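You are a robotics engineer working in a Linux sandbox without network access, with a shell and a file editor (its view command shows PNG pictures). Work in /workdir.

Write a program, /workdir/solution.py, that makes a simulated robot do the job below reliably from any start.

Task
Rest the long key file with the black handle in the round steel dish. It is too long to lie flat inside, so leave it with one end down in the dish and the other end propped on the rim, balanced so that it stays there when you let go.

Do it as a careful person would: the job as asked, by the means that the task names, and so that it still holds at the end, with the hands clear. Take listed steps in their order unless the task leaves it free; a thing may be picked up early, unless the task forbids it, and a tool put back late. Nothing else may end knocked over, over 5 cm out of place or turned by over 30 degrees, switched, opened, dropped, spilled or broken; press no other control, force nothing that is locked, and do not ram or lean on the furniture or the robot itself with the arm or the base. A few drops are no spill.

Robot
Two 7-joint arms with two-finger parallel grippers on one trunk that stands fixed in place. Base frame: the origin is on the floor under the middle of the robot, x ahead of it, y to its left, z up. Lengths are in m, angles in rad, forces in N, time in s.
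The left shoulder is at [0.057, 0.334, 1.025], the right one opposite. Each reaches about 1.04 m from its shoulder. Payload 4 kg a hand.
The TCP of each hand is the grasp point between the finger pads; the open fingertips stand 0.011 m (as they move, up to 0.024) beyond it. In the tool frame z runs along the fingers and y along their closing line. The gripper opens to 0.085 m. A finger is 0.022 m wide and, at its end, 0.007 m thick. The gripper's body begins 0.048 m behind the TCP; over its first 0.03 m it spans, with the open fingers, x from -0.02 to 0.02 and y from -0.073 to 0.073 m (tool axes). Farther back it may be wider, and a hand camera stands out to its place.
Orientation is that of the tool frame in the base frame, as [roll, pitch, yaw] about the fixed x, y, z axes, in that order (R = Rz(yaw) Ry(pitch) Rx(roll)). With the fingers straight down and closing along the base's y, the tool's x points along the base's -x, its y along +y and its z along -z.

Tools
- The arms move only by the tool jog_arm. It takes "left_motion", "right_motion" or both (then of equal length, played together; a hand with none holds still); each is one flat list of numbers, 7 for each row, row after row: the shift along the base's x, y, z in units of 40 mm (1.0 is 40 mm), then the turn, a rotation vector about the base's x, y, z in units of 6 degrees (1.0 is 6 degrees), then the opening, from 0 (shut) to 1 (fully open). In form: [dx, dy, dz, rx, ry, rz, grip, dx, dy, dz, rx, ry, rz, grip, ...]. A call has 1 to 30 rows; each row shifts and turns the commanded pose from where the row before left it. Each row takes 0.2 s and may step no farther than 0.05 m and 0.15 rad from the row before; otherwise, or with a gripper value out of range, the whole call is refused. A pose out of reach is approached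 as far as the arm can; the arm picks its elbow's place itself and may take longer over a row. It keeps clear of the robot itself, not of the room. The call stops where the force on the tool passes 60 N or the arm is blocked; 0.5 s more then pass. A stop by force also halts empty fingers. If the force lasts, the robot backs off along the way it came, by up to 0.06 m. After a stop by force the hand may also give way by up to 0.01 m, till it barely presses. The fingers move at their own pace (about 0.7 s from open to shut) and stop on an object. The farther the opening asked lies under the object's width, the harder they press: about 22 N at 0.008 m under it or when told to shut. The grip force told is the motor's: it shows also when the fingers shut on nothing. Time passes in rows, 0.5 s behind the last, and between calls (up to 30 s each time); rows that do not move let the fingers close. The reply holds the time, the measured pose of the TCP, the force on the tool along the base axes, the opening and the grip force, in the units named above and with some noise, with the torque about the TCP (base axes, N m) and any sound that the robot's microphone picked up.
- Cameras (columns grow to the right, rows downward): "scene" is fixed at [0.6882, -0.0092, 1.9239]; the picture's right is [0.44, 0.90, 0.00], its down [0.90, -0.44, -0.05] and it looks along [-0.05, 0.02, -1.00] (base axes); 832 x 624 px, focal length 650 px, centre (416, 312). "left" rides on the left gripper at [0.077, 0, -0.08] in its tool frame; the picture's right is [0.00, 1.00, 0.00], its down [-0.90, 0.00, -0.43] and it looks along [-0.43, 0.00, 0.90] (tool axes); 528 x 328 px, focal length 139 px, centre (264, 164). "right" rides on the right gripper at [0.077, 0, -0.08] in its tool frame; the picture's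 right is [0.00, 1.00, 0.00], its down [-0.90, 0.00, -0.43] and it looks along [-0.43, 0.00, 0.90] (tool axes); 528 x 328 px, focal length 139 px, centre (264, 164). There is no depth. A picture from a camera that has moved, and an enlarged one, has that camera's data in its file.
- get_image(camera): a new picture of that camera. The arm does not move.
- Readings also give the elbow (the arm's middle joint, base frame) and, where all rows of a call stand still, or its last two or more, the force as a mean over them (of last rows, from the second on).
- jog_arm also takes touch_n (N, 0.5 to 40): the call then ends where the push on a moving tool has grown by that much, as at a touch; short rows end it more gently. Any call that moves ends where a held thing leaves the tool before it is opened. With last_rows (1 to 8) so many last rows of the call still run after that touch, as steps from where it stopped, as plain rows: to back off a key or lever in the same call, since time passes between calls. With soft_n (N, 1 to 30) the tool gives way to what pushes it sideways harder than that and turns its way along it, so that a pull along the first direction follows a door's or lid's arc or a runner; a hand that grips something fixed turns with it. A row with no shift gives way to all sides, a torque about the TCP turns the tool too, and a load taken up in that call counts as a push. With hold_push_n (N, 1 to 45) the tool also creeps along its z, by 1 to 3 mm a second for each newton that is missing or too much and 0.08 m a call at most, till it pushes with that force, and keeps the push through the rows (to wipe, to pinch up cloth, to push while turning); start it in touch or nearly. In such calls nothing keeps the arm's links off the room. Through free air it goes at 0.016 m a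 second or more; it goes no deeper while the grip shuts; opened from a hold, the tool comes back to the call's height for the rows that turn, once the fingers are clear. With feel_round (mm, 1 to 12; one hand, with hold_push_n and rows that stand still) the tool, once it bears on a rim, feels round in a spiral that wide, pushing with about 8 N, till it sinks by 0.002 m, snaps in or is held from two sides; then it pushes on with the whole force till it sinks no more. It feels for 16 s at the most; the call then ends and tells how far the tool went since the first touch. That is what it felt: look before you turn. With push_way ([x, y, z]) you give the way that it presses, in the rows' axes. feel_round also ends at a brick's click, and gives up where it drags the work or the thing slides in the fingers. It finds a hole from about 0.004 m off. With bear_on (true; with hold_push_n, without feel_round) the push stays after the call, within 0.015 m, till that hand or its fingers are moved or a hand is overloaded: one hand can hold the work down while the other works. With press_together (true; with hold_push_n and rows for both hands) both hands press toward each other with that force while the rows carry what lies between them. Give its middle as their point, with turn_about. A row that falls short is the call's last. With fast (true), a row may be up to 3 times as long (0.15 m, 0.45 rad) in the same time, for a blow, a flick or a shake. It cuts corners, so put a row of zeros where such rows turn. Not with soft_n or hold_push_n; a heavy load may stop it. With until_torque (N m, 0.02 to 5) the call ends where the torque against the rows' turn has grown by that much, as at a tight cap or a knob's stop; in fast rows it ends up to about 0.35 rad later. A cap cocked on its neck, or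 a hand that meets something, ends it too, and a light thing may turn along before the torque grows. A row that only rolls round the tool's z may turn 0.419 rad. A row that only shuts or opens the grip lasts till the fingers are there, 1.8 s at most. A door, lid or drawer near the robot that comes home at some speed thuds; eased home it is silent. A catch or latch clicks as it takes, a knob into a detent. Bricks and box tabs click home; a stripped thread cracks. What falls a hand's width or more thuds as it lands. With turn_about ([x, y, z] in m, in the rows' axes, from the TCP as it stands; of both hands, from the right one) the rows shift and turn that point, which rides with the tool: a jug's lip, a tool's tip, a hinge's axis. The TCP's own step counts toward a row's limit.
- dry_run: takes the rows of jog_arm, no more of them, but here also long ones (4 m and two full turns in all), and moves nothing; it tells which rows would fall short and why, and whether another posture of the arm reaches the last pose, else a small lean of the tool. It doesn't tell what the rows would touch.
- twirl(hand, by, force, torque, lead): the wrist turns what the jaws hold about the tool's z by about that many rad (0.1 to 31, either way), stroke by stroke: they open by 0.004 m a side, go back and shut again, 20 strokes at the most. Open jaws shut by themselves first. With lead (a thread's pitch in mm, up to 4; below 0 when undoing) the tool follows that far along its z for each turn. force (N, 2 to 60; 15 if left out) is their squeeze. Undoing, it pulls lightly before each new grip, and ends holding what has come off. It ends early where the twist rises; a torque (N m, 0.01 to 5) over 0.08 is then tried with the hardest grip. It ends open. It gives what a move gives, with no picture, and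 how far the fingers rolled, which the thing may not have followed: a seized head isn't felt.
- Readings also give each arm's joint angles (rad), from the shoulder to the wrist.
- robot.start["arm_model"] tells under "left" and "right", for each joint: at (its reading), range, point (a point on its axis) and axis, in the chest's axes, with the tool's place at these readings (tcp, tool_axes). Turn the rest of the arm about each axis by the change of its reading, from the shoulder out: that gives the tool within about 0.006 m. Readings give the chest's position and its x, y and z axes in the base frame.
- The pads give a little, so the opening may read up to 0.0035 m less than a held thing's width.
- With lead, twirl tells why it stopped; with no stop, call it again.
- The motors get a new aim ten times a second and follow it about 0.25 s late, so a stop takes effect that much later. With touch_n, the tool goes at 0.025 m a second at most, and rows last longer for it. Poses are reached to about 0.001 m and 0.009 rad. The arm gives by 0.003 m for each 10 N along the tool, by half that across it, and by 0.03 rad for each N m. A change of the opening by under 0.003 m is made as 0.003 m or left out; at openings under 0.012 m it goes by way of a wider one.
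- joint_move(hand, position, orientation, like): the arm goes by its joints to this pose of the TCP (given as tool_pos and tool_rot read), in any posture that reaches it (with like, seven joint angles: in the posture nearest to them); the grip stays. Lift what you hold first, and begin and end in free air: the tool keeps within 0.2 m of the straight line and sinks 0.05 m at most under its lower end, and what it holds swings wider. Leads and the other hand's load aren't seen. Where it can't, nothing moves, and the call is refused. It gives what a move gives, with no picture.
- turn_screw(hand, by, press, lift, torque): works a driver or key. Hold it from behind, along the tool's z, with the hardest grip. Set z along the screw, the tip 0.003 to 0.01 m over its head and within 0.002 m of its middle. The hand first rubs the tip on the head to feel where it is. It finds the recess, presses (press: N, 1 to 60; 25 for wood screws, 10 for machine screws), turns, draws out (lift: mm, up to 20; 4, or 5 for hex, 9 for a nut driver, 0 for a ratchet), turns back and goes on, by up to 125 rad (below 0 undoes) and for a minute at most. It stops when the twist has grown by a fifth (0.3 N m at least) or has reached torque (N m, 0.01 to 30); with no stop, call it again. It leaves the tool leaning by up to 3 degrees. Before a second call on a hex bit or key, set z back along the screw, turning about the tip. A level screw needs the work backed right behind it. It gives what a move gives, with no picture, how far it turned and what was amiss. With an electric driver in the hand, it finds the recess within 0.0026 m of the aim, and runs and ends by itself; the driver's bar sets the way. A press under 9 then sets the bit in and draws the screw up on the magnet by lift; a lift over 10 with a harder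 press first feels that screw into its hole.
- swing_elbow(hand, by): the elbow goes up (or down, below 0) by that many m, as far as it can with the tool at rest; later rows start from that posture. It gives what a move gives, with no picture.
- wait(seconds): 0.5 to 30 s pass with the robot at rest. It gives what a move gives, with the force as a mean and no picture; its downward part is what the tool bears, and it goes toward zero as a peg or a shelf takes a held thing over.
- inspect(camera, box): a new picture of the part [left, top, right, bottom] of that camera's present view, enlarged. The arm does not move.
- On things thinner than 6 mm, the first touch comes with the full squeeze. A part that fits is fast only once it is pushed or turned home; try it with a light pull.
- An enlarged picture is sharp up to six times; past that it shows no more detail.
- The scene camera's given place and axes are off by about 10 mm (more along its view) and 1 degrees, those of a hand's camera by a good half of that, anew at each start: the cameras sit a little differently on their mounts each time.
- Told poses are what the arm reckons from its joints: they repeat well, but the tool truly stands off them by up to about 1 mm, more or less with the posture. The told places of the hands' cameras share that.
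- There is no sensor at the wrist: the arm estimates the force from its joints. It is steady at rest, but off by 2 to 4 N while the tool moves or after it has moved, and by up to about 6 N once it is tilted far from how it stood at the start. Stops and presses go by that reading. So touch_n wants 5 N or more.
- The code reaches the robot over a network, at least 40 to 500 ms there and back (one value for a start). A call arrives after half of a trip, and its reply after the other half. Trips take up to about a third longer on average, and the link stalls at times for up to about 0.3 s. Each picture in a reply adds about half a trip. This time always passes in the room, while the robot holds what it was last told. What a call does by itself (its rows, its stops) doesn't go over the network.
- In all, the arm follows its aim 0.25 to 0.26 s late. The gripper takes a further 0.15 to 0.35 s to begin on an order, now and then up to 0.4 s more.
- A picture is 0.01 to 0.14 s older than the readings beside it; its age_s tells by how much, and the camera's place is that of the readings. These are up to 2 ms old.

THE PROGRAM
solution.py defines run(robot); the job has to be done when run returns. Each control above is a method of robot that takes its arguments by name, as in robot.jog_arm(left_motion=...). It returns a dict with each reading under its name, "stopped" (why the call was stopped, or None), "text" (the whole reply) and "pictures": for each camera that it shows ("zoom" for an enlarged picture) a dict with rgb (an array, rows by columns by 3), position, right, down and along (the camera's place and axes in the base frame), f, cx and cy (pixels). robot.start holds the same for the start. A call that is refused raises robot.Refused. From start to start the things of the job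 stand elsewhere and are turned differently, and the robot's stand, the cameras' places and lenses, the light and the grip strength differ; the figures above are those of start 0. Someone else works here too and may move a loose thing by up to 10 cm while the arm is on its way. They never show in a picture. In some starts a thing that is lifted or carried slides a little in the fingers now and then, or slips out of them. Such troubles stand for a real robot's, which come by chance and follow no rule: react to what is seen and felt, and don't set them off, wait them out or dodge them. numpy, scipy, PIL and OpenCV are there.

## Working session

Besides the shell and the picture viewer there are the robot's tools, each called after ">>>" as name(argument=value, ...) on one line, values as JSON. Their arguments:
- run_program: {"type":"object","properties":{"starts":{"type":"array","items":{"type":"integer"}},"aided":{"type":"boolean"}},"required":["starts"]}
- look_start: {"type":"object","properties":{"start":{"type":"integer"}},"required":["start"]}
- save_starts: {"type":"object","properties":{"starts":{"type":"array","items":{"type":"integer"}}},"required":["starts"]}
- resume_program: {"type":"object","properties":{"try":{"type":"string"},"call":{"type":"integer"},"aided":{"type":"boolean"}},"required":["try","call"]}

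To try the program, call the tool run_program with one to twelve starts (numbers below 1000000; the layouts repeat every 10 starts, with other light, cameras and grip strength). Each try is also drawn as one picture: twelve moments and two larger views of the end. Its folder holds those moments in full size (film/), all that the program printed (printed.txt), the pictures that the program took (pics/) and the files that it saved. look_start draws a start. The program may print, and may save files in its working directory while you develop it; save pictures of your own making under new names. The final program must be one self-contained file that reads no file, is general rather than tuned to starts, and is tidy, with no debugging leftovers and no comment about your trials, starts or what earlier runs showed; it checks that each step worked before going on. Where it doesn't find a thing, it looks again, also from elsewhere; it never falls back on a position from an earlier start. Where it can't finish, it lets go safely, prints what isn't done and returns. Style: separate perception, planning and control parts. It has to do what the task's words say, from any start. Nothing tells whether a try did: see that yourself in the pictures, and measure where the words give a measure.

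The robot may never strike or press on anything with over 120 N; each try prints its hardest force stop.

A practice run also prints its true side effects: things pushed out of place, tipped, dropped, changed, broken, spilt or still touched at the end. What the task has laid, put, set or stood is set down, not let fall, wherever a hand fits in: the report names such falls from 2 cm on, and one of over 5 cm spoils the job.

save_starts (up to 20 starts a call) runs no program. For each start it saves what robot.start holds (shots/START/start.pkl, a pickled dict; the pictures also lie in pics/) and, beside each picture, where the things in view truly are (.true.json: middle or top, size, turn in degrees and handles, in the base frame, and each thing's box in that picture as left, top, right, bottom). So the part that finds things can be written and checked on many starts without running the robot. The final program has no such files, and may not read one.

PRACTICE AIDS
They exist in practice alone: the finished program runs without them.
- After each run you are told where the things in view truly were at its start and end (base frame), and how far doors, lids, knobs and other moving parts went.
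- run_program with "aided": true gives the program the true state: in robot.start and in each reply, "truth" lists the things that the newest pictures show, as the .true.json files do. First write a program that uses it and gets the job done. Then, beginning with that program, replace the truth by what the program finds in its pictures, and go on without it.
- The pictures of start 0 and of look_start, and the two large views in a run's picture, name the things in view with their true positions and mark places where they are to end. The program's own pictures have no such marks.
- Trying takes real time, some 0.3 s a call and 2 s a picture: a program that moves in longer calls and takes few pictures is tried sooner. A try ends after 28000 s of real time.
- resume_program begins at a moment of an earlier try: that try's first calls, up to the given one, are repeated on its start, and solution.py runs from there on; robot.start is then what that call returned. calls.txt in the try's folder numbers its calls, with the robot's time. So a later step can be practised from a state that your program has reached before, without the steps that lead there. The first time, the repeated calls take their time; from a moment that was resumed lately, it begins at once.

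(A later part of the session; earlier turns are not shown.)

```bash
cd /workdir && cat parts/3_planning.py parts/4_control.py
```

```text
# ----------------------------------------------------------------------------
# Planning
# ----------------------------------------------------------------------------

STRADDLE = 0.034          # opening with which the fingers go down round the handle
BITE = 0.006              # how far the fingertips reach below the file's axis
BUTT_FROM_WALL = 0.003
BLADE_LIFT = np.radians(4)   # lets the butt land first, since a push on the rim tips the dish
REGRASP_COST, IDLE_ARM_COST = 0.6, 0.25


def penalty(value, free, full):
    """Zero on the good side of free, one at full, and growing beyond."""
    return np.maximum((value - free) / (full - free), 0.0) ** 2


class Arm:
    """What an arm reaches with its elbow up."""

    LEAST_SLACK = 0.015

    def __init__(self, start, side):
        model = start["arm_model"][side]
        chest = frame(start["chest position"], np.transpose(start["chest axes"]))
        base, shoulder, _, elbow, _, wrist, _, tcp = apply(chest, [*model["point"], model["tcp"]])
        self.side = side
        self.shoulder = np.append(base[:2], shoulder[2])
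        self.span = norm(elbow - shoulder) + norm(wrist - elbow)
        self.hand_length = norm(tcp - wrist)

        aside = np.radians(50) * np.sign(base[1])
        self.parking = frame(self.shoulder + attitude(aside) @ [0.42, 0, 0.14], attitude(aside, 0, np.pi))
        self.parking_joints = [-abs(aside), 0.25, 0.0, 1.3, 0.0, 1.6, 0.0]

    def lookouts(self, bench):
        """Poses from which the hand camera overlooks this arm's side of the bench."""
        headings = np.radians([10, -15, -40]) * np.sign(self.shoulder[1])
        places = self.shoulder * [1, 1, 0] + attitude(headings) @ [0.58, 0, bench + 0.2]
        return frame(places, attitude(headings, np.radians(35), np.pi))

    def to_wrist(self, tool):
        return place_of(tool) - self.hand_length * tool[..., :3, 2] - self.shoulder

    def twist(self, tool):
        """How far the last joint is turned from its middle."""
        return wrap(heading_of(tool) - bearing(self.to_wrist(tool)))

    def turn(self, tool, goal):
        """Change of heading from tool to goal, the way round that the last joint allows."""
        return (bearing(self.to_wrist(goal)) + self.twist(goal)
                - bearing(self.to_wrist(tool)) - self.twist(tool))

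    def within_reach(self, tool):
        """The pose drawn level toward the shoulder as far as is needed."""
        wrist = self.to_wrist(tool)
        radius = np.sqrt((self.span - self.LEAST_SLACK) ** 2 - wrist[2] ** 2)
        return frame(min(radius / norm(wrist[:2]) - 1, 0) * wrist * [1, 1, 0]) @ tool

    def strain(self, tools):
        """Cost of working at these poses; infinite where the arm can't."""
        wrists = self.to_wrist(raised(tools, 0.04))
        slack = self.span - norm(wrists, axis=-1)
        twist = np.degrees(np.abs(self.twist(tools)))
        leaning_out = np.sum(tools[..., :2, 2] * wrists[..., :2], axis=-1) / norm(wrists, axis=-1)
        possible = (slack > self.LEAST_SLACK) & (twist < 150) & (leaning_out > -0.3)
        return np.where(possible, penalty(slack, 0.06, 0.01) + penalty(twist, 90, 170), np.inf)


def grip_choices():
    """Tool poses on the handle, in the frame of the unrolled file, and their costs.

    Best is a nearly upright grip at the balance point with the camera toward the blade.
    """
    facing, lean, cant, station = np.transpose(list(itertools.product(
        (0, np.pi), np.radians([0, 10, 20, 30, 40, 48]), np.radians([0, -12, 12]),
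        (-0.045, -0.03, -0.015, 0.0, 0.01))))
    tips = np.column_stack([station, 0 * station, PAD_HALF_WIDTH * np.sin(lean) - BITE])
    grips = frame(tips, attitude(0, 0, cant) @ attitude(facing, lean, np.pi)) @ frame(-SHUT_FINGERTIP * UP)
    costs = (((np.degrees(lean) - 12) / 30) ** 2 + (station / 0.04) ** 2
             + 0.4 * (facing > 0) + 1.0 * (cant != 0))
    return grips, costs


def gripper_points():
    """Points on the straddling fingers and on the gripper's body, fingertips first."""
    tip = fingertip(STRADDLE)
    fingers = [[x, side * y, z] for z in np.arange(tip, -0.08, -0.012)
               for y in (STRADDLE / 2, finger_back(STRADDLE, z))
               for x in (-PAD_HALF_WIDTH, PAD_HALF_WIDTH) for side in (-1, 1)]
    body = itertools.product((-0.062, 0.1), (-0.03, 0.0, 0.03), (-0.078, -0.1, -0.12))
    return np.array([*fingers, *body])


GRIPS, GRIP_COSTS = grip_choices()
GRIPPER = gripper_points()
FINGERTIPS = GRIPPER[:8]


def rest_poses(file, dish):
    """Poses all round the dish in which the unrolled file is let go."""
    roll = inv(unrolled(file)) @ file
    rest = unrolled(settled(dish @ frame([BUTT_FROM_WALL - FLOOR_RADIUS - BUTT_X, 0, 0]) @ roll, dish))
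    rest = rest @ frame([BUTT_X, 0, 0], attitude(0, BLADE_LIFT)) @ frame([-BUTT_X, 0, 0])
    return frame(place_of(dish), attitude(np.radians(np.arange(0, 360, 7.5)))) @ inv(dish) @ rest


def rests_in_dish(file, dish):
    """Is the butt down on the floor, the weight inside, and the blade out over the rim?"""
    butt, tip = file_axis(file)
    return (from_middle(dish, butt) < FLOOR_RADIUS + 0.006 and butt[2] < dish[2, 3] + RIM_HEIGHT - 0.008
            and from_middle(dish, place_of(file)) < 0.6 * RIM_RADIUS
            and from_middle(dish, tip) > RIM_RADIUS and tip[2] > dish[2, 3] + RIM_HEIGHT)


@dataclass
class Transfer:
    cost: float
    side: str
    grip: np.ndarray     # the tool's pose in the frame of the unrolled file
    target: np.ndarray   # where the unrolled file is let go
    into_dish: bool


class Planner:
    """Plans how the file gets into the dish: at once, or by a new grip at a free spot.

    Each new grip makes the next one dearer, so that the file is not passed round forever.
    """

    def __init__(self, arms, bench_map, file, dish, regrasps):
        self.arms, self.distance, self.file, self.dish = arms, bench_map.distance, unrolled(file), dish
        self.lying = unrolled(settled(file, dish))
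        self.rests = rest_poses(file, dish)
        self.spots, self.spot_costs = self.free_spots(dish[2, 3] + underside(file, 0.0))
        onward = np.min([GRIP_COSTS + arm.strain(self.spots[:, None] @ GRIPS)
                         + self.rest_costs(arm, GRIPS).min(axis=0) for arm in arms], axis=(0, 2))
        self.dish_in_reach = np.isfinite(onward).any()
        self.spot_costs += REGRASP_COST * 3 ** regrasps + np.minimum(onward, 100.0)

    def free_spots(self, height):
        """The best poses in which to lay the file on the bench, and their costs."""
        places = GRID[::12, ::12].reshape(-1, 2)
        places = np.column_stack([places, np.full(len(places), height)])
        places = places[(np.abs(places[:, 1]) < 0.3) & (places[:, 0] < 0.85)]
        spots = frame(places[:, None], attitude(np.radians(np.arange(-90, 91, 15)))).reshape(-1, 4, 4)
        lines = file_axis(spots, 9)
        costs = np.max(penalty(self.distance("edge", lines) + np.linspace(0, 0.04, 9), 0.08, 0.02)
                       + penalty(self.distance("things", lines), 0.05, 0.0)
                       + penalty(from_middle(self.dish, lines) - RIM_RADIUS, 0.09, 0.03), axis=1)
        good = costs < costs.min() + 0.5
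        return spots[good], costs[good]

    def crowding(self, tools):
        """Cost of the gripper's nearness to the dish and to tall things."""
        points = apply(tools, GRIPPER)
        return np.max(penalty(points[..., 2] - ground_under(points, self.dish, 0.006), 0.0, -0.005)
                      + penalty(self.distance("tall", points), 0.06, 0.02), axis=-1)

    def rest_costs(self, arm, grips):
        """Cost of each rest in the dish with each grip."""
        tools = self.rests[:, None] @ grips
        blades = file_axis(self.rests, 9)[:, 5:]
        overhang = np.max(penalty(self.distance("edge", blades), 0.02, -0.12)
                          + penalty(self.distance("things", blades), 0.02, -0.04)
                          + penalty(self.distance("tall", blades), 0.08, 0.02), axis=1)
        blade_unseen = grips[:, 0, 0] < 0
        return arm.strain(tools) + self.crowding(tools) + overhang[:, None] + 0.8 * blade_unseen

    def route_costs(self, targets, turns):
        """Cost of swinging the file to each target, for its length and for what it passes."""
        shares = np.linspace(0, 1, 12)[:, None]
        ways = place_of(targets) - place_of(self.file)
        lines = file_axis(frame(place_of(self.file) + shares[..., None] * ways,
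                                attitude(heading_of(self.file) + shares * turns)), 5)
        hazards = np.max(penalty(self.distance("tall", lines), 0.06, 0.02)
                         + penalty(self.distance("edge", lines), 0.0, -0.2), axis=2)
        return (hazards.max(axis=0) - hazards[[0, -1]].max(axis=0)
                + 0.3 * norm(ways, axis=-1) + 0.06 * np.abs(turns))

    def best_transfer(self, arm, grips, grip_costs, into_dish):
        targets = self.rests if into_dish else self.spots
        costs = grip_costs + (self.rest_costs(arm, grips) if into_dish else
                              self.spot_costs[:, None] + arm.strain(targets[:, None] @ grips))
        grips = grips[costs.argmin(axis=1)]
        costs = costs.min(axis=1) + self.route_costs(targets, arm.turn(self.file @ grips, targets @ grips))
        best = costs.argmin()
        return Transfer(costs[best], arm.side, grips[best], targets[best], into_dish)

    def for_lying_file(self, near_map, arm_at_work=None):
        """The best way to take the file and set it down, or None."""
        if not self.dish_in_reach:
            return None
        tools = self.lying @ GRIPS
        landing = near_map.distance("things", apply(tools, FINGERTIPS)).min(axis=1)
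        costs = GRIP_COSTS + self.crowding(tools) + np.minimum(penalty(landing, 0.008, -0.002), 1.0)
        costs = {arm: costs + arm.strain(tools) + IDLE_ARM_COST * (arm is not arm_at_work)
                 for arm in self.arms}
        return cheapest(self.best_transfer(arm, GRIPS, costs[arm], into_dish)
                        for arm in self.arms for into_dish in (True, False))

    def for_held_file(self, arm, tool, dish_allowed):
        """The best place to set the file down from the present grip, or None."""
        grips = np.array([inv(self.file) @ tool])
        return cheapest(self.best_transfer(arm, grips, 0.0, into_dish)
                        for into_dish in {dish_allowed, False})


def cheapest(transfers):
    best = min(transfers, key=lambda transfer: transfer.cost)
    return best if np.isfinite(best.cost) else None


# ----------------------------------------------------------------------------
# Control
# ----------------------------------------------------------------------------

ROW_SHIFT, ROW_TURN, MOST_ROWS = 0.04, np.radians(6), 30
STRIDE, SLOW, CREEP = 0.04, 0.004, 0.001   # m for each row


class Setback(Exception):
    """A step has not worked, and the job needs a fresh look."""


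class Hand:
    """Moves one gripper and looks through its camera."""

    def __init__(self, robot, side):
        self.robot, self.side = robot, side
        self.arm = Arm(robot.start, side)
        self.opening = FULL_OPENING   # as asked for; width is as measured
        self.read(robot.start)
        view = View(robot.start["pictures"][side])
        self.camera_in_tool = inv(self.pose) @ view.pose
        self.pad_box = view.box_around(apply(self.pose, np.vstack(pad_edges())))
        self.mount = Fit(IDENTITY, 0.5)

    def read(self, reply):
        rotation = Rotation.from_euler("xyz", reply[f"{self.side}_tool_rot"]).as_matrix()
        self.pose = frame(reply[f"{self.side}_tool_pos"], rotation)
        self.width = reply[f"{self.side}_width"]

    def holds_handle(self):
        return self.opening == 0 and HANDLE_HEIGHT - 0.005 < self.width < HANDLE_WIDTH + 0.003

    def calibrate(self):
        """Find how the camera sits from a picture of the open pads, unless that is well known."""
        if self.mount.support < 0.8 and self.opening == FULL_OPENING:
            picture = self.robot.inspect(camera=self.side, box=self.pad_box)["pictures"]["zoom"]
            self.mount = max(self.mount, fit_mount(View(picture), self.camera_in_tool))

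    def look(self):
        self.calibrate()
        picture = self.robot.get_image(camera=self.side)["pictures"][self.side]
        return HandView(picture, self.mount.pose, self.camera_in_tool, self.width)

    def follow(self, poses, **options):
        """Jog through the poses, one to a row. Returns why the arm stopped early, or None."""
        rows, holding = [], self.holds_handle()
        for before, after in zip([self.pose, *poses], poses):
            turn = Rotation.from_matrix(after[:3, :3] @ before[:3, :3].T).as_rotvec()
            rows.append([*(place_of(after) - place_of(before)) / ROW_SHIFT, *turn / ROW_TURN,
                         self.opening / FULL_OPENING])
        for first in range(0, len(rows), MOST_ROWS):
            options[f"{self.side}_motion"] = np.ravel(rows[first:first + MOST_ROWS]).tolist()
            reply = self.robot.jog_arm(**options)
            self.read(reply)
            if holding and not self.holds_handle():
                raise Setback("the file has slipped out of the fingers")
            if reply["stopped"]:
                return reply["stopped"]
        return None

    def path_to(self, goal, step, eased=False):
        """Poses on the straight way to goal, at most step apart."""
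        way, turn = place_of(goal) - place_of(self.pose), self.arm.turn(self.pose, goal)
        tilt = Rotation.from_matrix((attitude(turn) @ self.pose[:3, :3]).T @ goal[:3, :3]).as_rotvec()
        count = max(norm(way) / step, np.hypot(turn, norm(tilt)) / 0.12)
        shares = np.linspace(0, 1, int(count * (1.5 if eased else 1)) + 2)[1:]
        if eased:
            shares = shares ** 2 * (3 - 2 * shares)
        return [self.arm.within_reach(frame(
            place_of(self.pose) + share * way,
            attitude(share * turn) @ self.pose[:3, :3] @ Rotation.from_rotvec(share * tilt).as_matrix()))
            for share in shares]

    def move(self, goal):
        """Go straight through free air, as near to goal as the arm reaches."""
        path = self.path_to(goal, STRIDE, eased=True)
        stopped = self.follow(path)
        if stopped:
            raise Setback(f"the {self.side} arm was stopped ({stopped})")
        if np.abs(apply(self.pose, GRIPPER) - apply(path[-1], GRIPPER)).max() > 0.015:
            raise Setback(f"the {self.side} arm fell short")

    def rise_to(self, height):
        if self.pose[2, 3] < height - 0.015:
            self.move(raised(self.pose, height - self.pose[2, 3]))

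    def move_over(self, goal, clearance):
        """Go to a pose above goal without sweeping across lower than that."""
        above = raised(goal, clearance)
        self.rise_to(above[2, 3])
        self.move(above)

    def feel_to(self, goal, step=SLOW):
        """Go slowly to goal. Returns whether something was touched on the way.

        The force reading wanders, so a touch counts when it comes twice at one place.
        """
        touches = []
        while self.follow(self.path_to(goal, CREEP if touches else step), touch_n=6):
            if len(touches) == 3 or touches and norm(place_of(self.pose) - touches[-1]) < 0.0015:
                return True
            touches.append(place_of(self.pose))
        return False

    def set_opening(self, opening):
        if opening != self.opening:
            self.opening = opening
            self.follow([self.pose] * 3)

    def park(self):
        """Go out of the cameras' and the other arm's way, into a posture with room to every side."""
        with suppress(self.robot.Refused):
            self.read(self.robot.joint_move(
                hand=self.side, position=place_of(self.arm.parking).tolist(),
                orientation=Rotation.from_matrix(self.arm.parking[:3, :3]).as_euler("xyz").tolist(),
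                like=self.arm.parking_joints))

    def withdraw(self, height):
        """Take the empty hand straight up to this height, and then aside."""
        with suppress(Setback):
            self.rise_to(height)
            self.opening = FULL_OPENING
            self.move(self.arm.parking)
        self.park()
```

```bash
cd /workdir && cat parts/5_job.py; cat dev/trace.py dev/inject.py build.sh dev/summ.py dev/L.py
```

```text
# ----------------------------------------------------------------------------
# The job
# ----------------------------------------------------------------------------

LOOK_HEIGHT, POISE_HEIGHT = 0.09, 0.03   # of the hand over its grip
CARRY_HEIGHT = RIM_HEIGHT + 0.035        # of the file's lower end over the bench
TRAVEL_HEIGHT = 0.14                     # of the empty hand over the bench
MOST_ROUNDS, MOST_LOOKS = 10, 5


def displacement(file, other):
    """How far the ends of two file poses lie apart, seen from above."""
    return norm(file_axis(file)[:, :2] - file_axis(other)[:, :2], axis=1).max()


class Job:
    """Goes in rounds: survey the bench, take the file, set it down at its next place."""

    def __init__(self, robot):
        self.robot = robot
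        self.hands = {side: Hand(robot, side) for side in ("left", "right")}
        self.hand = None      # the hand that is out over the bench
        self.file = None      # where the file lies
        self.in_hand = None   # how it sits in the tool's frame while it is held
        self.dish = self.map = None
        self.scene_shift = np.zeros(3)
        self.touch_heights = []
        self.regrasps = 0
        self.laid = False     # whether the file was last let go, on purpose, in the dish

    @property
    def bench(self):
        return min(self.touch_heights, default=USUAL_BENCH_HEIGHT)

    @property
    def held_file(self):
        return self.hand.pose @ self.in_hand

    @property
    def done(self):
        return self.laid and rests_in_dish(self.file, self.dish)

    def planner(self, file):
        return Planner([hand.arm for hand in self.hands.values()], self.map, file, self.dish, self.regrasps)

    def use(self, hand):
        """Make this hand, or none, the one that is out over the bench."""
        leaving, self.hand = self.hand, hand
        if leaving not in (None, hand):
            leaving.withdraw(self.bench + TRAVEL_HEIGHT)

    # Surveying

    def scene_view(self):
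        picture = self.robot.get_image(camera="scene")["pictures"]["scene"]
        return View({**picture, "position": picture["position"] + self.scene_shift})

    def more_views(self):
        yield self.scene_view()
        for hand in self.hands.values():
            self.use(hand)
            for lookout in hand.arm.lookouts(self.bench):
                hand.move(lookout)
                yield hand.look()

    def search(self, name, find, first_view):
        for view in itertools.chain([first_view], self.more_views()):
            pose = find(view)
            if pose is not None:
                return pose, view
        raise Setback(f"the {name} is not to be seen")

    def survey(self):
        """Find dish, file and free room afresh, with the hands out of the way."""
        self.use(None)
        scene = self.scene_view()
        self.dish, _ = self.search("dish", lambda view: find_dish(view, self.bench), scene)
        file, view = self.search("file", lambda view: find_file(view, self.dish), scene)
        self.file = frame(view.at_height(place_of(file), settled(file, self.dish)[2, 3]), file[:3, :3])
        self.map = BenchMap(scene, self.file, self.dish)

    # Taking the file

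    def update_file(self, view):
        """Update the lying file from a close view. Returns how far off it was."""
        if from_middle(self.dish, file_axis(self.file, 9)).min() < 2 * RIM_RADIUS:
            dish = find_dish(view, self.bench, self.dish)
            self.dish = self.dish if dish is None else dish
        file = find_file(view, self.dish, self.file)
        if file is None:
            raise Setback("the hand camera does not find the file")
        error, self.file = displacement(file, self.file), file
        return error

    def poise(self):
        """Bring the best hand to just above the handle. Returns its grip, or None if all is done."""
        transfer = self.planner(self.file).for_lying_file(self.map)
        for _ in range(MOST_LOOKS):
            if transfer is None:
                raise Setback("the file or the dish is out of reach")
            hand = self.hands[transfer.side]
            self.use(hand)
            hand.move_over(unrolled(self.file) @ transfer.grip, LOOK_HEIGHT)
            hand.set_opening(FULL_OPENING)

            view = hand.look()
            shift = self.map.align_with(view, self.bench)
            self.scene_shift += shift
            self.dish = frame(shift) @ self.dish
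            error = self.update_file(view)
            if self.done:
                return None
            transfer = self.planner(self.file).for_lying_file(BenchMap(view, self.file, self.dish), hand.arm)
            if error > 0.05 or transfer is None or transfer.side != hand.side:
                continue

            grasp = unrolled(self.file) @ transfer.grip
            hand.opening = STRADDLE
            hand.move(raised(grasp, 2 * POISE_HEIGHT))
            if not hand.feel_to(raised(grasp, POISE_HEIGHT)) and self.update_file(hand.look()) < 0.006:
                return transfer.grip
        raise Setback("the hand does not get over the file")

    def grasp(self, grip):
        """Go down round the handle until the fingertips touch, ease off, and shut."""
        hand, grasp = self.hand, unrolled(self.file) @ grip
        hand.move(raised(grasp, POISE_HEIGHT))
        self.laid = False
        if hand.feel_to(raised(grasp, 0.006)) or hand.feel_to(raised(grasp, -0.012), CREEP):
            if hand.pose[2, 3] > grasp[2, 3] + 0.008:
                raise Setback("the fingers met something above the file")
            self.touch_heights.append(apply(hand.pose, FINGERTIPS)[:, 2].min())
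            hand.move(raised(hand.pose, 0.002))
        hand.set_opening(0.0)
        self.in_hand = inv(hand.pose) @ self.file
        if not hand.holds_handle():
            raise Setback("the fingers missed the handle")

    # Setting it down

    def tool_for(self, file):
        """Where the holding hand must be for the unrolled file to have this pose."""
        return file @ inv(unrolled(self.held_file)) @ self.hand.pose

    def carry_over(self, file):
        self.hand.move(self.tool_for(raised(file, self.bench + CARRY_HEIGHT - file_axis(file)[:, 2].min())))

    def update_held_file(self):
        """Look how the file sits in the fingers. Returns the view."""
        view = self.hand.look()
        file = find_held_file(view, self.held_file)
        if file is None:
            raise Setback("the hand camera does not find the held file")
        self.in_hand = inv(self.hand.pose) @ file
        return view

    def update_dish(self, view):
        """Find the dish under the hand, drawing back if the gripper hides it."""
        dish = find_dish(view, self.bench, self.dish)
        if dish is None:
            back = frame(attitude(heading_of(self.hand.pose)) @ [-RIM_RADIUS, 0, 0])
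            self.carry_over(unrolled(self.held_file))
            self.carry_over(back @ unrolled(self.held_file))
            dish = find_dish(self.update_held_file(), self.bench, self.dish)
        if dish is None:
            raise Setback("the hand camera does not find the dish")
        self.dish = dish

    def on_course(self, transfer):
        """Look again, let the target follow the dish, and tell if the file is still over it."""
        view = self.update_held_file()
        if transfer.into_dish:
            in_dish = inv(self.dish) @ transfer.target
            self.update_dish(view)
            transfer.target = self.dish @ in_dish
        return displacement(self.held_file, transfer.target) < 0.015

    def lower(self, transfer):
        """Take the file down until it touches. Returns whether it touched where it should."""
        hand = self.hand
        if hand.feel_to(self.tool_for(raised(transfer.target, 0.012))) or not self.on_course(transfer):
            return False
        touched = (hand.feel_to(self.tool_for(raised(transfer.target, 0.006)), CREEP)
                   or hand.feel_to(self.tool_for(raised(transfer.target, -0.02)), CREEP))
        return touched and self.held_file[2, 3] < transfer.target[2, 3] + 0.008

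    def deliver(self, dish_allowed=True):
        """Carry the held file to its next place, set it down by touch and let go."""
        for _ in range(MOST_LOOKS):
            self.carry_over(unrolled(self.held_file))
            self.update_held_file()
            transfer = self.planner(self.held_file).for_held_file(self.hand.arm, self.hand.pose, dish_allowed)
            if transfer is None:
                break
            self.carry_over(transfer.target)
            if self.on_course(transfer) and self.lower(transfer):
                self.hand.set_opening(STRADDLE)
                self.laid = transfer.into_dish
                self.regrasps += not transfer.into_dish
                return
        raise Setback("no place was found to set the file down")

    def let_go(self):
        """Empty the hand that is out, without letting anything fall."""
        hand = self.hand
        if hand is None or hand.opening > 0:
            return
        if hand.holds_handle():
            with suppress(Setback, self.robot.Refused):
                self.deliver(dish_allowed=False)
        if hand.holds_handle():
            hand.feel_to(raised(hand.pose, self.bench - hand.pose[2, 3]), CREEP)
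        hand.set_opening(STRADDLE)

    def perform(self):
        """Returns None when the job is done, or else what stood in the way."""
        for hand in self.hands.values():
            hand.calibrate()
            hand.park()
        trouble = None
        for rounds_left in reversed(range(MOST_ROUNDS)):
            try:
                self.survey()
                grip = self.poise() if rounds_left and not self.done else None
                if self.done:
                    trouble = None
                    break
                if rounds_left:
                    self.grasp(grip)
                    self.deliver()
                    trouble = "it was not seen to stay there"
            except (Setback, self.robot.Refused) as setback:
                trouble = str(setback)
                print(f"Setback: {trouble}.")
                self.let_go()
        self.use(None)
        return trouble


def run(robot):
    trouble = Job(robot).perform()
    if trouble is None:
        print("Done: the file rests with its handle in the dish and its blade on the rim.")
    else:
        print(f"Not done: the file does not rest in the dish; {trouble}.")


# ---- development tracing (never part of the final file) ----
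import pickle as _pk
np.set_printoptions(precision=1,suppress=True,linewidth=200)
_LOG=[];_T={};_F=open('trace.txt','w');_S=[]
def _p(*a):print(*a,file=_F,flush=True)
class _Proxy:
    def __init__(s,r):s._r=r;s.start=r.start;s.Refused=r.Refused;_LOG.append(('start',{},r.start))
    def __getattr__(s,n):
        def f(**k):
            try:r=getattr(s._r,n)(**k)
            except s._r.Refused as e:_p('REFUSED',n,e);raise
            _LOG.append((n,k,r))
            if r.get('pictures'):
                _T.clear();_T.update({t['name']:t for t in r.get('truth') or []})
            if n in('jog_arm','joint_move'):
                h=k.get('hand') or ('left' if 'left_motion' in k else 'right')
                _p(len(_LOG)-1,' ',n[:3],h[0],len(k.get(h+'_motion',[]))//7,'T' if 'touch_n' in k else '','t',r['t'],r[h+'_tool_pos'],'w',r[h+'_width'],r[h+'_grip_force'],'F',r[h+'_wrist_force'],'q',np.array(r[h+'_joint angles']),(r['stopped'] or '')[:110])
            return r
        return f
_bp=best_pose
def best_pose(fits,least):
    fits=sorted(fits,reverse=True);out=[]
    for f in fits:
        if all(norm(place_of(f.pose)-place_of(o.pose))>.02 for o in out):out.append(f)
    _S[:]=[round(float(f.support),2) for f in out[:2]];return _bp(fits,least)
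def _wrap(fn,name):
    def g(view,*a):
        p=fn(view,*a);t=_T.get(name);o=[len(_LOG)-1,'*',fn.__name__,type(view).__name__,_S]
        if p is not None:
            c=file_axis(p).mean(0) if name=='key file' else place_of(p)+.021*UP
            o+=[c*1e3,np.degrees([heading_of(p),pitch_of(p)]),'' if abs(p[2,2])>.7 else 'EDGE']
            if t:o+=['ERR',(c-t['centre'])*1e3]
        if t:o+=['true',t['centre'],t['yaw'],t['tilt'],t['foot_top_z']]
        _p(*o);return p
    return g
find_file=_wrap(find_file,'key file');find_held_file=_wrap(find_held_file,'key file');find_dish=_wrap(find_dish,'steel parts dish')
_fm=fit_mount
def fit_mount(*a):
    f=_fm(*a);_p('* mount',round(f.support,2),place_of(f.pose)*1e3);return f
_ch=cheapest
def cheapest(ts):
    t=_ch(ts)
    if t:
        g=t.grip;_p(f"* plan {t.side} c={t.cost:.2f} s={np.sign(g[0,0]):.0f} lean={np.degrees(pitch_of(g)):.1f} cant={np.degrees(g[1,2]):.0f} tip={apply(g,[[0,0,.024]])[0]*1e3} -> {'DISH' if t.into_dish else 'spot'} {place_of(t.target)*1e3} {np.degrees(heading_of(t.target)):.0f}")
    return t
_si=Setback.__init__
def _init(s,m):_p('* SETBACK',m);_si(s,m)
Setback.__init__=_init
_perform=Job.perform
def _pf(s):
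    try:return _perform(s)
    finally:_p('* touches',np.array(s.touch_heights)*1e3,'shift',s.scene_shift*1e3)
Job.perform=_pf
_run=run
def run(robot):
    try:_run(_Proxy(robot))
    finally:_pk.dump(_LOG,open('log.pkl','wb'))


# ---- staged mishaps (development only) ----
def _stage(job):
    return int(abs(job.robot.start['left_tool_pos'][0])*1e4+.5)
_deliver=Job.deliver;_N=[0]
def _dl(s,dish_allowed=True):
    rng=np.random.default_rng(_stage(s)+_N[0]);h=s.hand
    if dish_allowed and _N[0]<2:
        s.carry_over(unrolled(s.held_file));s.update_held_file()
        t=s.planner(s.held_file).for_held_file(h.arm,h.pose,True)
        if t.into_dish:
            _N[0]+=1
            for _ in range(200):
                a=rng.uniform(-np.pi,np.pi);r=rng.uniform(0,.11)
                tg=frame([r*np.cos(a),r*np.sin(a),0])@t.target
                if s.map.distance('edge',place_of(tg))>.09 and s.map.distance('tall',file_axis(tg,5)).min()>.04 and s.map.distance('things',file_axis(tg,9)).min()>.015 and np.isfinite(h.arm.strain(s.tool_for(tg))):break
            s.carry_over(tg);_p('* STAGED DROP',r,np.degrees(a-heading_of(tg)))
            s.robot.jog_arm(**{h.side+'_motion':[0,0,0,0,0,0,.33]*3+[0]*21})
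    return _deliver(s,dish_allowed)
Job.deliver=_dl
#!/bin/sh
cd /workdir; cat parts/[1-5]_*.py > dev/P.py; cat dev/P.py "$@" > solution.py; python -m py_compile solution.py; wc -l dev/P.py
import sys,re,glob,numpy as np
for run in sys.argv[1:]:
    L=open(run+'/trace.txt').read().split('\n');S={};tips=[];o=[]
    for l in L:
        m=re.search(r'\* (find_\w+) (\w+) \[([\d.]*)',l)
        if m:S.setdefault(m[1][5:9]+m[2][0],[]).append(float(m[3] or 0))
        m=re.search(r'plan (\w)\w+ c=(\S+) s=(\S+) lean=(\S+) cant=(\S+) tip=\[(.*?)\] -> (\w)',l)
        if m:
            t=[float(x) for x in m[6].split()];tips.append(f"{m[1]}{'-' if m[3]=='-1' else ''}{float(m[4]):.0f}/{t[0]:.0f}{m[7]}")
        if 'touches' in l or 'SETBACK' in l or 'REFUSED' in l:o.append(l[2:90])
        m=re.search(r'mount (\S+)',l)
        if m:S.setdefault('mt',[]).append(float(m[1]))
    print(run.split('_')[1],' '.join(f'{k}={min(v)}' for k,v in S.items()),' '.join(tips),*o)
import sys,pickle,glob,time
sys.path.insert(0,'/workdir/dev')
from P import *
np.set_printoptions(precision=1,suppress=True,linewidth=170)
def load(run):
    """-> {call index: (view, truth, rgb)}"""
    log=pickle.load(open(f'{run}/log.pkl','rb'));st=log[0][2];out={}
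    pose=lambda r,h:frame(r[h+'_tool_pos'],Rotation.from_euler('xyz',r[h+'_tool_rot']).as_matrix())
    C={h:inv(pose(st,h))@View(st['pictures'][h]).pose for h in('left','right')};M={h:Fit(IDENTITY,.4) for h in C};W={h:.085 for h in C}
    for i,(n,k,r) in enumerate(log):
        for h in C:W[h]=r.get(h+'_width',W[h])
        T={t['name']:t for t in r.get('truth') or []};c=k.get('camera')
        if n=='inspect' and c in C:M[c]=max(M[c],fit_mount(View(r['pictures']['zoom']),C[c]))
        if n=='get_image':
            p=r['pictures'][c];out[i]=(View(p) if c=='scene' else HandView(p,M[c].pose,C[c],W[c]),T,p['rgb'])
    return out
def true_file(T):
    f=T['key file'];R=attitude(np.radians(f['yaw']),np.radians(f['tilt']));return frame(f['centre']-R[:,0]*.0475,R)
def true_dish(T):return frame([*T['steel parts dish']['centre'][:2],.85])
if __name__=='__main__':
    V=load(sys.argv[1]);ims=[]
    for i in (map(int,sys.argv[2:]) if sys.argv[2:] else V):
        im=cv2.resize(V[i][2][:,:,::-1],(528,328)).copy();cv2.putText(im,str(i),(5,20),0,.6,(0,255,255),2);ims.append(im)
    while len(ims)%3:ims.append(np.zeros_like(ims[0]))
    cv2.imwrite('/workdir/tmp/m.png',np.vstack([np.hstack(ims[i:i+3]) for i in range(0,len(ims),3)]))
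```

```bash
cd /workdir && grep '\*' runs/011_start22/trace.txt | cut -c1-210; ls runs/011_start22 runs/011_start22/film
```

```text
* mount 0.95 [-4.3  3.7  5.7]
* mount 0.97 [ 5.   3.8 -9.6]
5 * find_dish View [0.96, 0.2] [ 698.3 -323.4  871. ] [0. 0.]  ERR [ -6.7 -16.4   0. ] true [0.705, -0.307, 0.871] 49.0 0 [0.85, 0.892]
5 * find_file View [0.98] [654.3  98.  846.6] [ 5.9 -0.1] EDGE ERR [ -6.7 -14.  -10.4] true [0.661, 0.112, 0.857] 6.0 0 [0.85, 0.865]
* plan right c=0.39 s=1 lean=10.0 cant=-0 tip=[ 0.   0.  -4.1] -> DISH [ 702.1 -322.3  888.9] 15
8 * find_file HandView [0.97] [661.1 112.4 854.5] [6.1 0.5]  ERR [ 0.1  0.4 -2.5] true [0.661, 0.112, 0.857] 6.0 0 [0.85, 0.865]
* plan right c=0.19 s=1 lean=10.0 cant=-0 tip=[ 0.   0.  -4.1] -> DISH [ 708.2 -302.3  885.9] 15
11 * find_file HandView [0.97] [659.8 112.1 856.4] [6.1 1.4]  ERR [-1.2  0.1 -0.6] true [0.661, 0.112, 0.857] 6.0 0 [0.85, 0.865]
19 * find_held_file HandView [0.94] [659.1 112.9 929.6] [5.8 1.5]  ERR [-1.9 -0.1 -1.4] true [0.661, 0.113, 0.931] 6.0 0 [0.923, 0.938]
* plan right c=0.14 s=1 lean=9.9 cant=-0 tip=[ 0.1 -0.2 -2.1] -> DISH [ 708.2 -302.3  885.9] 15
* STAGED DROP 0.03745946745324167 33.049931846117815
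* SETBACK the file has slipped out of the fingers
27 * find_dish View [0.98, 0.2] [ 675.9 -353.7  871. ] [0. 0.]  ERR [-0.1  3.3 -0. ] true [0.676, -0.357, 0.871] 54.0 0 [0.85, 0.892]
27 * find_file View [0.94] [ 742.9 -383.3  890.6] [-23.3  11.8]  ERR [-1.1  3.7 -3.4] true [0.744, -0.387, 0.894] -23.0 168 [0.864, 0.924]
* plan right c=0.26 s=1 lean=10.0 cant=-0 tip=[ 0.   0.  -4.1] -> DISH [ 679.6 -355.3  885.9] -22
29 * find_dish HandView [0.97] [ 675.8 -357.2  871. ] [0. 0.]  ERR [-0.2 -0.2 -0. ] true [0.676, -0.357, 0.871] 54.0 0 [0.85, 0.892]
29 * find_file HandView [0.93] [ 742.7 -387.   893.6] [-23.3  12. ]  ERR [-1.3  0.  -0.4] true [0.744, -0.387, 0.894] -23.0 168 [0.864, 0.924]
* plan right c=0.01 s=1 lean=10.0 cant=-0 tip=[ 0.   0.  -4.1] -> DISH [ 679.5 -358.8  885.9] -22
32 * find_dish HandView [0.75] [ 676.5 -357.4  871. ] [0. 0.]  ERR [ 0.5 -0.4 -0. ] true [0.676, -0.357, 0.871] 54.0 0 [0.85, 0.892]
32 * find_file HandView [0.94] [ 742.4 -386.9  894. ] [-23.4  12.2]  ERR [-1.6  0.1  0. ] true [0.744, -0.387, 0.894] -23.0 168 [0.864, 0.924]
38 * find_held_file HandView [0.87] [ 741.2 -387.5  948.8] [-23.4  12.6]  ERR [-1.8  0.5 -2.2] true [0.743, -0.388, 0.951] -23.0 168 [0.92, 0.981]
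* plan right c=0.02 s=1 lean=9.6 cant=-0 tip=[ -1.3  -0.1 -13.7] -> DISH [ 680.3 -359.   885.9] -22
* STAGED DROP 0.007825460054890782 26.67142568439147
* SETBACK the file has slipped out of the fingers
46 * find_dish View [0.98, 0.19] [ 675.7 -355.7  871. ] [0. 0.]  ERR [-0.3  1.3 -0. ] true [0.676, -0.357, 0.871] 54.0 0 [0.85, 0.892]
46 * find_file View [0.96] [ 732.9 -375.9  887.6] [-23.   10.6]  ERR [-1.1  2.1 -4.4] true [0.734, -0.378, 0.892] -23.0 169 [0.864, 0.92]
* plan right c=0.26 s=1 lean=10.0 cant=-0 tip=[ 0.   0.  -4.1] -> DISH [ 679.4 -357.2  885.9] -22
48 * find_dish HandView [0.96] [ 675.3 -356.9  871. ] [0. 0.]  ERR [-0.7  0.1 -0. ] true [0.676, -0.357, 0.871] 54.0 0 [0.85, 0.892]
48 * find_file HandView [0.95] [ 731.9 -377.3  891.5] [-23.1  11.8]  ERR [-2.1  0.7 -0.5] true [0.734, -0.378, 0.892] -23.0 169 [0.864, 0.92]
* plan right c=0.01 s=1 lean=10.0 cant=-0 tip=[ 0.   0.  -4.1] -> DISH [ 679.1 -358.5  885.9] -22
51 * find_dish HandView [0.81] [ 676.2 -356.9  871. ] [0. 0.]  ERR [ 0.2  0.1 -0. ] true [0.676, -0.357, 0.871] 54.0 0 [0.85, 0.892]
51 * find_file HandView [0.93] [ 732.3 -377.3  891. ] [-23.1  11.8]  ERR [-1.7  0.7 -1. ] true [0.734, -0.378, 0.892] -23.0 169 [0.864, 0.92]
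57 * find_held_file HandView [0.87] [ 730.6 -377.3  945.8] [-23.5  11.3]  ERR [-2.4  0.7 -3.2] true [0.733, -0.378, 0.949] -24.0 170 [0.921, 0.977]
* plan right c=0.02 s=1 lean=10.4 cant=0 tip=[  0.1   0.4 -12.7] -> DISH [ 679.9 -358.5  885.9] -22
59 * find_held_file HandView [0.85] [ 723.2 -376.5  953.1] [-22.3  13.8]  ERR [-1.8  0.5 -3.9] true [0.725, -0.377, 0.957] -22.0 167 [0.924, 0.989]
59 * find_dish HandView [0.8] [ 676.4 -357.2  871. ] [0. 0.]  ERR [ 0.4 -0.2 -0. ] true [0.676, -0.357, 0.871] 54.0 0 [0.85, 0.892]
61 * find_held_file HandView [0.8] [ 722.3 -375.5  906.4] [-22.3  13.6]  ERR [-2.7  0.5 -5.6] true [0.725, -0.376, 0.912] -22.0 167 [0.88, 0.945]
61 * find_dish HandView [0.77] [ 676.4 -357.3  871. ] [0. 0.]  ERR [ 0.4 -0.3 -0. ] true [0.676, -0.357, 0.871] 54.0 0 [0.85, 0.892]
69 * find_dish View [0.98, 0.2] [ 675.8 -355.6  871. ] [0. 0.]  ERR [-0.2  1.4 -0. ] true [0.676, -0.357, 0.871] 54.0 0 [0.85, 0.892]
69 * find_file View [0.95] [ 725.8 -376.1  886.6] [-22.6  10. ]  ERR [-1.2  1.9 -4.4] true [0.727, -0.378, 0.891] -23.0 170 [0.864, 0.917]
* touches [850.] shift [ 6. 18.  0.]
runs/011_start22:
calls.txt
film
film.png
log.pkl
pics
printed.txt
solution.py
trace.txt

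runs/011_start22/film:
00_0s.png
01_17s.png
02_27s.png
03_46s.png
04_63s.png
05_71s.png
06_85s.png
07_100s.png
08_108s.png
09_131s.png
10_147s.png
11_148s.png
```

```bash
cd /workdir && grep '\*' runs/011_start29/trace.txt | cut -c1-200 | head -70
```

```text
* mount 0.96 [-1.5 -2.1  0.6]
* mount 0.96 [ 1.6 -1.1  0.3]
5 * find_dish View [0.99] [ 689.5 -151.6  871. ] [0. 0.]  ERR [-1.5 -9.6  0. ] true [0.691, -0.142, 0.871] -62.0 0 [0.85, 0.892]
5 * find_file View [0.97] [719.4 165.1 853.2] [42.2  0.2]  ERR [-3.6 -9.9 -3.8] true [0.723, 0.175, 0.857] 42.0 0 [0.85, 0.865]
* plan left c=0.46 s=1 lean=20.0 cant=-0 tip=[ 0.   0.  -2.2] -> DISH [ 693.6 -152.2  885.9] -8
7 * find_file HandView [0.98] [723.2 175.3 855.3] [41.8  0.6]  ERR [ 0.2  0.3 -1.7] true [0.723, 0.175, 0.857] 42.0 0 [0.85, 0.865]
* plan left c=0.20 s=1 lean=20.0 cant=-0 tip=[ 0.   0.  -2.2] -> DISH [ 697.6 -141.6  885.9] -0
10 * find_file HandView [0.88] [727.3 178.9 849.1] [41.8  0.4]  ERR [ 4.3  3.9 -7.9] true [0.723, 0.175, 0.857] 42.0 0 [0.85, 0.865]
18 * find_held_file HandView [0.9] [722.1 173.7 935.6] [41.9  1.1]  ERR [-0.9 -0.3 -0.4] true [0.723, 0.174, 0.936] 42.0 0 [0.928, 0.943]
* plan left c=0.14 s=1 lean=19.1 cant=0 tip=[ 7.2 -0.  -1. ] -> DISH [ 697.6 -142.2  885.9] -8
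* STAGED DROP 0.04722253645054665 -27.831077923974387
* SETBACK the file has slipped out of the fingers
27 * find_dish View [0.99] [ 693.5 -141.5  871.3] [0. 0.]  ERR [2.5 0.5 0.3] true [0.691, -0.142, 0.871] -62.0 0 [0.85, 0.892]
27 * find_file View [0.92] [ 760.2 -147.2  876.6] [23.6  8.6] EDGE ERR [  2.2  -4.2 -20.4] true [0.758, -0.143, 0.897] 24.0 90 [0.864, 0.931]
* plan right c=0.26 s=1 lean=10.0 cant=-0 tip=[ 0.   0.  -4.1] -> DISH [ 697.2 -140.   889.2] 22
29 * find_dish HandView [0.74] [ 689.6 -142.1  871.3] [0. 0.]  ERR [-1.4 -0.1  0.3] true [0.691, -0.142, 0.871] -62.0 0 [0.85, 0.892]
29 * find_file HandView [0.92] [ 753.2 -144.6  886.5] [23.9 13. ] EDGE ERR [ -4.8  -1.6 -10.5] true [0.758, -0.143, 0.897] 24.0 90 [0.864, 0.931]
* plan right c=0.02 s=1 lean=10.0 cant=-0 tip=[ 0.   0.  -4.1] -> DISH [ 693.3 -140.6  889.2] 22
32 * find_dish HandView [0.85] [ 690.5 -141.8  871.3] [0. 0.]  ERR [-0.5  0.2  0.3] true [0.691, -0.142, 0.871] -62.0 0 [0.85, 0.892]
32 * find_file HandView [0.9] [ 756.  -143.5  882.1] [24.1  7.7] EDGE ERR [ -2.   -0.5 -14.9] true [0.758, -0.143, 0.897] 24.0 90 [0.864, 0.931]
40 * find_held_file HandView [0.91] [ 752.2 -144.7  940.7] [23.6  5.9] EDGE ERR [ -2.8  -0.7 -16.3] true [0.755, -0.144, 0.957] 24.0 90 [0.924, 0.99]
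* plan right c=0.02 s=1 lean=11.6 cant=0 tip=[ 3.4 -0.1 -8.4] -> DISH [ 694.1 -140.3  889.2] 22
* STAGED DROP 0.09928100183610884 -83.06085093333309
* SETBACK the file has slipped out of the fingers
48 * find_dish View [0.85] [ 689.3 -141.9  871.3] [0. 0.]  ERR [-1.7  0.1  0.3] true [0.691, -0.142, 0.871] -62.0 0 [0.85, 0.892]
48 * find_file View [0.83] [ 797.6 -188.9  849. ] [24.9  1.3] EDGE ERR [ -1.4  -2.9 -10. ] true [0.799, -0.186, 0.859] 24.0 90 [0.85, 0.868]
* plan right c=46.71 s=1 lean=19.5 cant=11 tip=[ 0.   0.  -2.2] -> DISH [ 693.  -140.4  889.2] 22
50 * find_dish HandView [0.74] [ 690.  -142.3  871.3] [0. 0.]  ERR [-1.  -0.3  0.3] true [0.691, -0.142, 0.871] -62.0 0 [0.85, 0.892]
50 * find_file HandView [0.97] [ 794.9 -186.1  846.7] [24.5 -0.6] EDGE ERR [ -4.1  -0.1 -12.3] true [0.799, -0.186, 0.859] 24.0 90 [0.85, 0.868]
* plan right c=46.46 s=1 lean=19.5 cant=11 tip=[ 0.   0.  -2.2] -> DISH [ 693.6 -140.8  889.2] 22
53 * find_dish HandView [0.46] [ 698.4 -147.6  871.3] [0. 0.]  ERR [ 4.4 -3.6 -6.7] true [0.694, -0.144, 0.878] -62.0 10 [0.84, 0.915]
53 * find_file HandView [0.86] [ 809.4 -176.7  838.7] [24.   2.4] EDGE ERR [ 10.4   9.3 -20.3] true [0.799, -0.186, 0.859] 24.0 90 [0.85, 0.868]
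57 * find_dish HandView [0.74] [ 693.8 -144.2  871.3] [0. 0.]  ERR [-1.2 -0.2  0.3] true [0.695, -0.144, 0.871] -63.0 0 [0.85, 0.892]
57 * find_file HandView [0.88] [ 799.9 -182.9  837.7] [23.4  8.9] EDGE ERR [  0.9   3.1 -21.3] true [0.799, -0.186, 0.859] 24.0 90 [0.85, 0.868]
* plan right c=4.37 s=1 lean=10.0 cant=-0 tip=[-30.    0.   -4.1] -> DISH [ 697.5 -142.7  889.2] 22
64 * find_dish HandView [0.74] [ 693.8 -144.   871.3] [0. 0.]  ERR [-0.2  0.   0.3] true [0.694, -0.144, 0.871] -63.0 0 [0.85, 0.892]
64 * find_file HandView [0.91] [ 797.2 -187.1  843. ] [24.5  9.9] EDGE ERR [ -1.8  -1.1 -16. ] true [0.799, -0.186, 0.859] 24.0 90 [0.85, 0.868]
* plan right c=46.46 s=1 lean=19.5 cant=11 tip=[ 0.   0.  -2.2] -> DISH [ 697.5 -142.5  889.2] 22
67 * find_dish HandView [0.33] true [0.698, -0.149, 0.88] -61.0 13 [0.837, 0.922]
67 * find_file HandView [0.85] [ 797.8 -183.6  846.3] [23.1  6.5] EDGE ERR [ -1.2   2.4 -12.7] true [0.799, -0.186, 0.859] 24.0 90 [0.85, 0.868]
* SETBACK the fingers met something above the file
75 * find_dish View [0.84] [ 696.6 -152.2  871.3] [0. 0.]  ERR [-1.4 -0.2  0.3] true [0.698, -0.152, 0.871] -55.0 0 [0.85, 0.892]
75 * find_file View [0.8] [ 798.4 -190.   854.5] [27.3  1.3] EDGE ERR [-1.6 -1.  -4.5] true [0.8, -0.189, 0.859] 27.0 90 [0.85, 0.868]
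* plan right c=16.76 s=1 lean=46.6 cant=8 tip=[-15.    0.    2.2] -> spot [ 756.  -298.   859.3] 30
77 * find_dish HandView [0.79, 0.39] [ 696.7 -153.1  871.3] [0. 0.]  ERR [-1.3 -1.1  0.3] true [0.698, -0.152, 0.871] -55.0 0 [0.85, 0.892]
77 * find_file HandView [0.89] [ 798.9 -188.6  858.1] [26.4  0.1]  ERR [-1.1  0.4 -0.9] true [0.8, -0.189, 0.859] 27.0 90 [0.85, 0.868]
* plan right c=5.62 s=1 lean=10.0 cant=-0 tip=[-30.    0.   -4.1] -> DISH [ 700.2 -151.1  886.2] 30
80 * find_dish HandView [0.65] [ 697.7 -152.5  871.3] [0. 0.]  ERR [-0.3 -0.5  0.3] true [0.698, -0.152, 0.871] -55.0 0 [0.85, 0.892]
80 * find_file HandView [0.86] [ 797.2 -189.9  842. ] [26.7  0.8] EDGE ERR [ -2.8  -0.9 -17. ] true [0.8, -0.189, 0.859] 27.0 90 [0.85, 0.868]
* SETBACK the fingers met something above the file
87 * find_dish View [0.86] [ 696.6 -152.9  871.3] [0. 0.]  ERR [-1.4  0.1  0.3] true [0.698, -0.153, 0.871] -55.0 0 [0.85, 0.892]
87 * find_file View [0.8] [ 798.3 -189.   858.1] [27.3  1.1] EDGE ERR [-1.7  0.  -0.9] true [0.8, -0.189, 0.859] 27.0 90 [0.85, 0.868]
* plan right c=5.16 s=1 lean=0.0 cant=-0 tip=[-30.   0.  -6.] -> DISH [ 700.1 -150.9  889.2] 30
89 * find_dish HandView [0.69] [ 697.5 -153.1  871.3] [0. 0.]  ERR [-0.5 -0.1  0.3] true [0.698, -0.153, 0.871] -55.0 0 [0.85, 0.892]
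89 * find_file HandView [0.85] [ 795.4 -190.6  849.1] [26.5  1.3] EDGE ERR [-4.6 -1.6 -9.9] true [0.8, -0.189, 0.859] 27.0 90 [0.85, 0.868]
* plan right c=4.06 s=1 lean=20.0 cant=-0 tip=[-15.    0.   -2.2] -> DISH [ 701.  -151.1  889.2] 30
92 * find_dish HandView [0.65] [ 697.3 -152.4  871.3] [0. 0.]  ERR [-0.7  0.6  0.3] true [0.698, -0.153, 0.871] -55.0 0 [0.85, 0.892]
92 * find_file HandView [0.89] [ 875.4 -150.6  871.6] [-153.3    9.4] EDGE ERR [75.4 38.4 12.6] true [0.8, -0.189, 0.859] 27.0 90 [0.85, 0.868]
97 * find_dish HandView [0.59] [ 699.  -152.1  871.3] [0. 0.]  ERR [1.  0.9 0.3] true [0.698, -0.153, 0.871] -55.0 0 [0.85, 0.892]
97 * find_file HandView [0.21] true [0.8, -0.189, 0.859] 27.0 90 [0.85, 0.868]
* SETBACK the hand camera does not find the file
* SETBACK the right arm fell short
100 * find_dish View [0.85] [ 696.7 -150.9  871.3] [0. 0.]  ERR [-1.3  2.1  0.3] true [0.698, -0.153, 0.871] -55.0 0 [0.85, 0.892]
100 * find_file View [0.79] [ 798.1 -187.6  856.2] [27.3  1.3] EDGE ERR [-1.9  1.4 -2.8] true [0.8, -0.189, 0.859] 27.0 90 [0.85, 0.868]
* plan right c=5.17 s=1 lean=0.0 cant=-0 tip=[-30.   0.  -6.] -> DISH [ 700.1 -148.9  889.2] 30
102 * find_dish HandView [0.68] [ 697.5 -153.2  871.3] [0. 0.]  ERR [-0.5 -0.2  0.3] true [0.698, -0.153, 0.871] -55.0 0 [0.85, 0.892]
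102 * find_file HandView [0.87] [ 793.3 -192.1  837.1] [26.9  9.9] EDGE ERR [ -6.7  -3.1 -21.9] true [0.8, -0.189, 0.859] 27.0 90 [0.85, 0.868]
* plan right c=9.80 s=1 lean=9.8 cant=-12 tip=[-15.    0.   -4.1] -> DISH [ 700.9 -151.2  889.2] 30
109 * find_dish HandView [0.77] [ 697.  -153.   871.3] [0. 0.]  ERR [-1.  -0.   0.3] true [0.698, -0.153, 0.871] -55.0 0 [0.85, 0.892]
109 * find_file HandView [0.89] [1061.8 -600.7  856.7] [125.5  -0.3]  ERR [ 261.8 -411.7   -2.3] true [0.8, -0.189, 0.859] 27.0 90 [0.85, 0.868]
```

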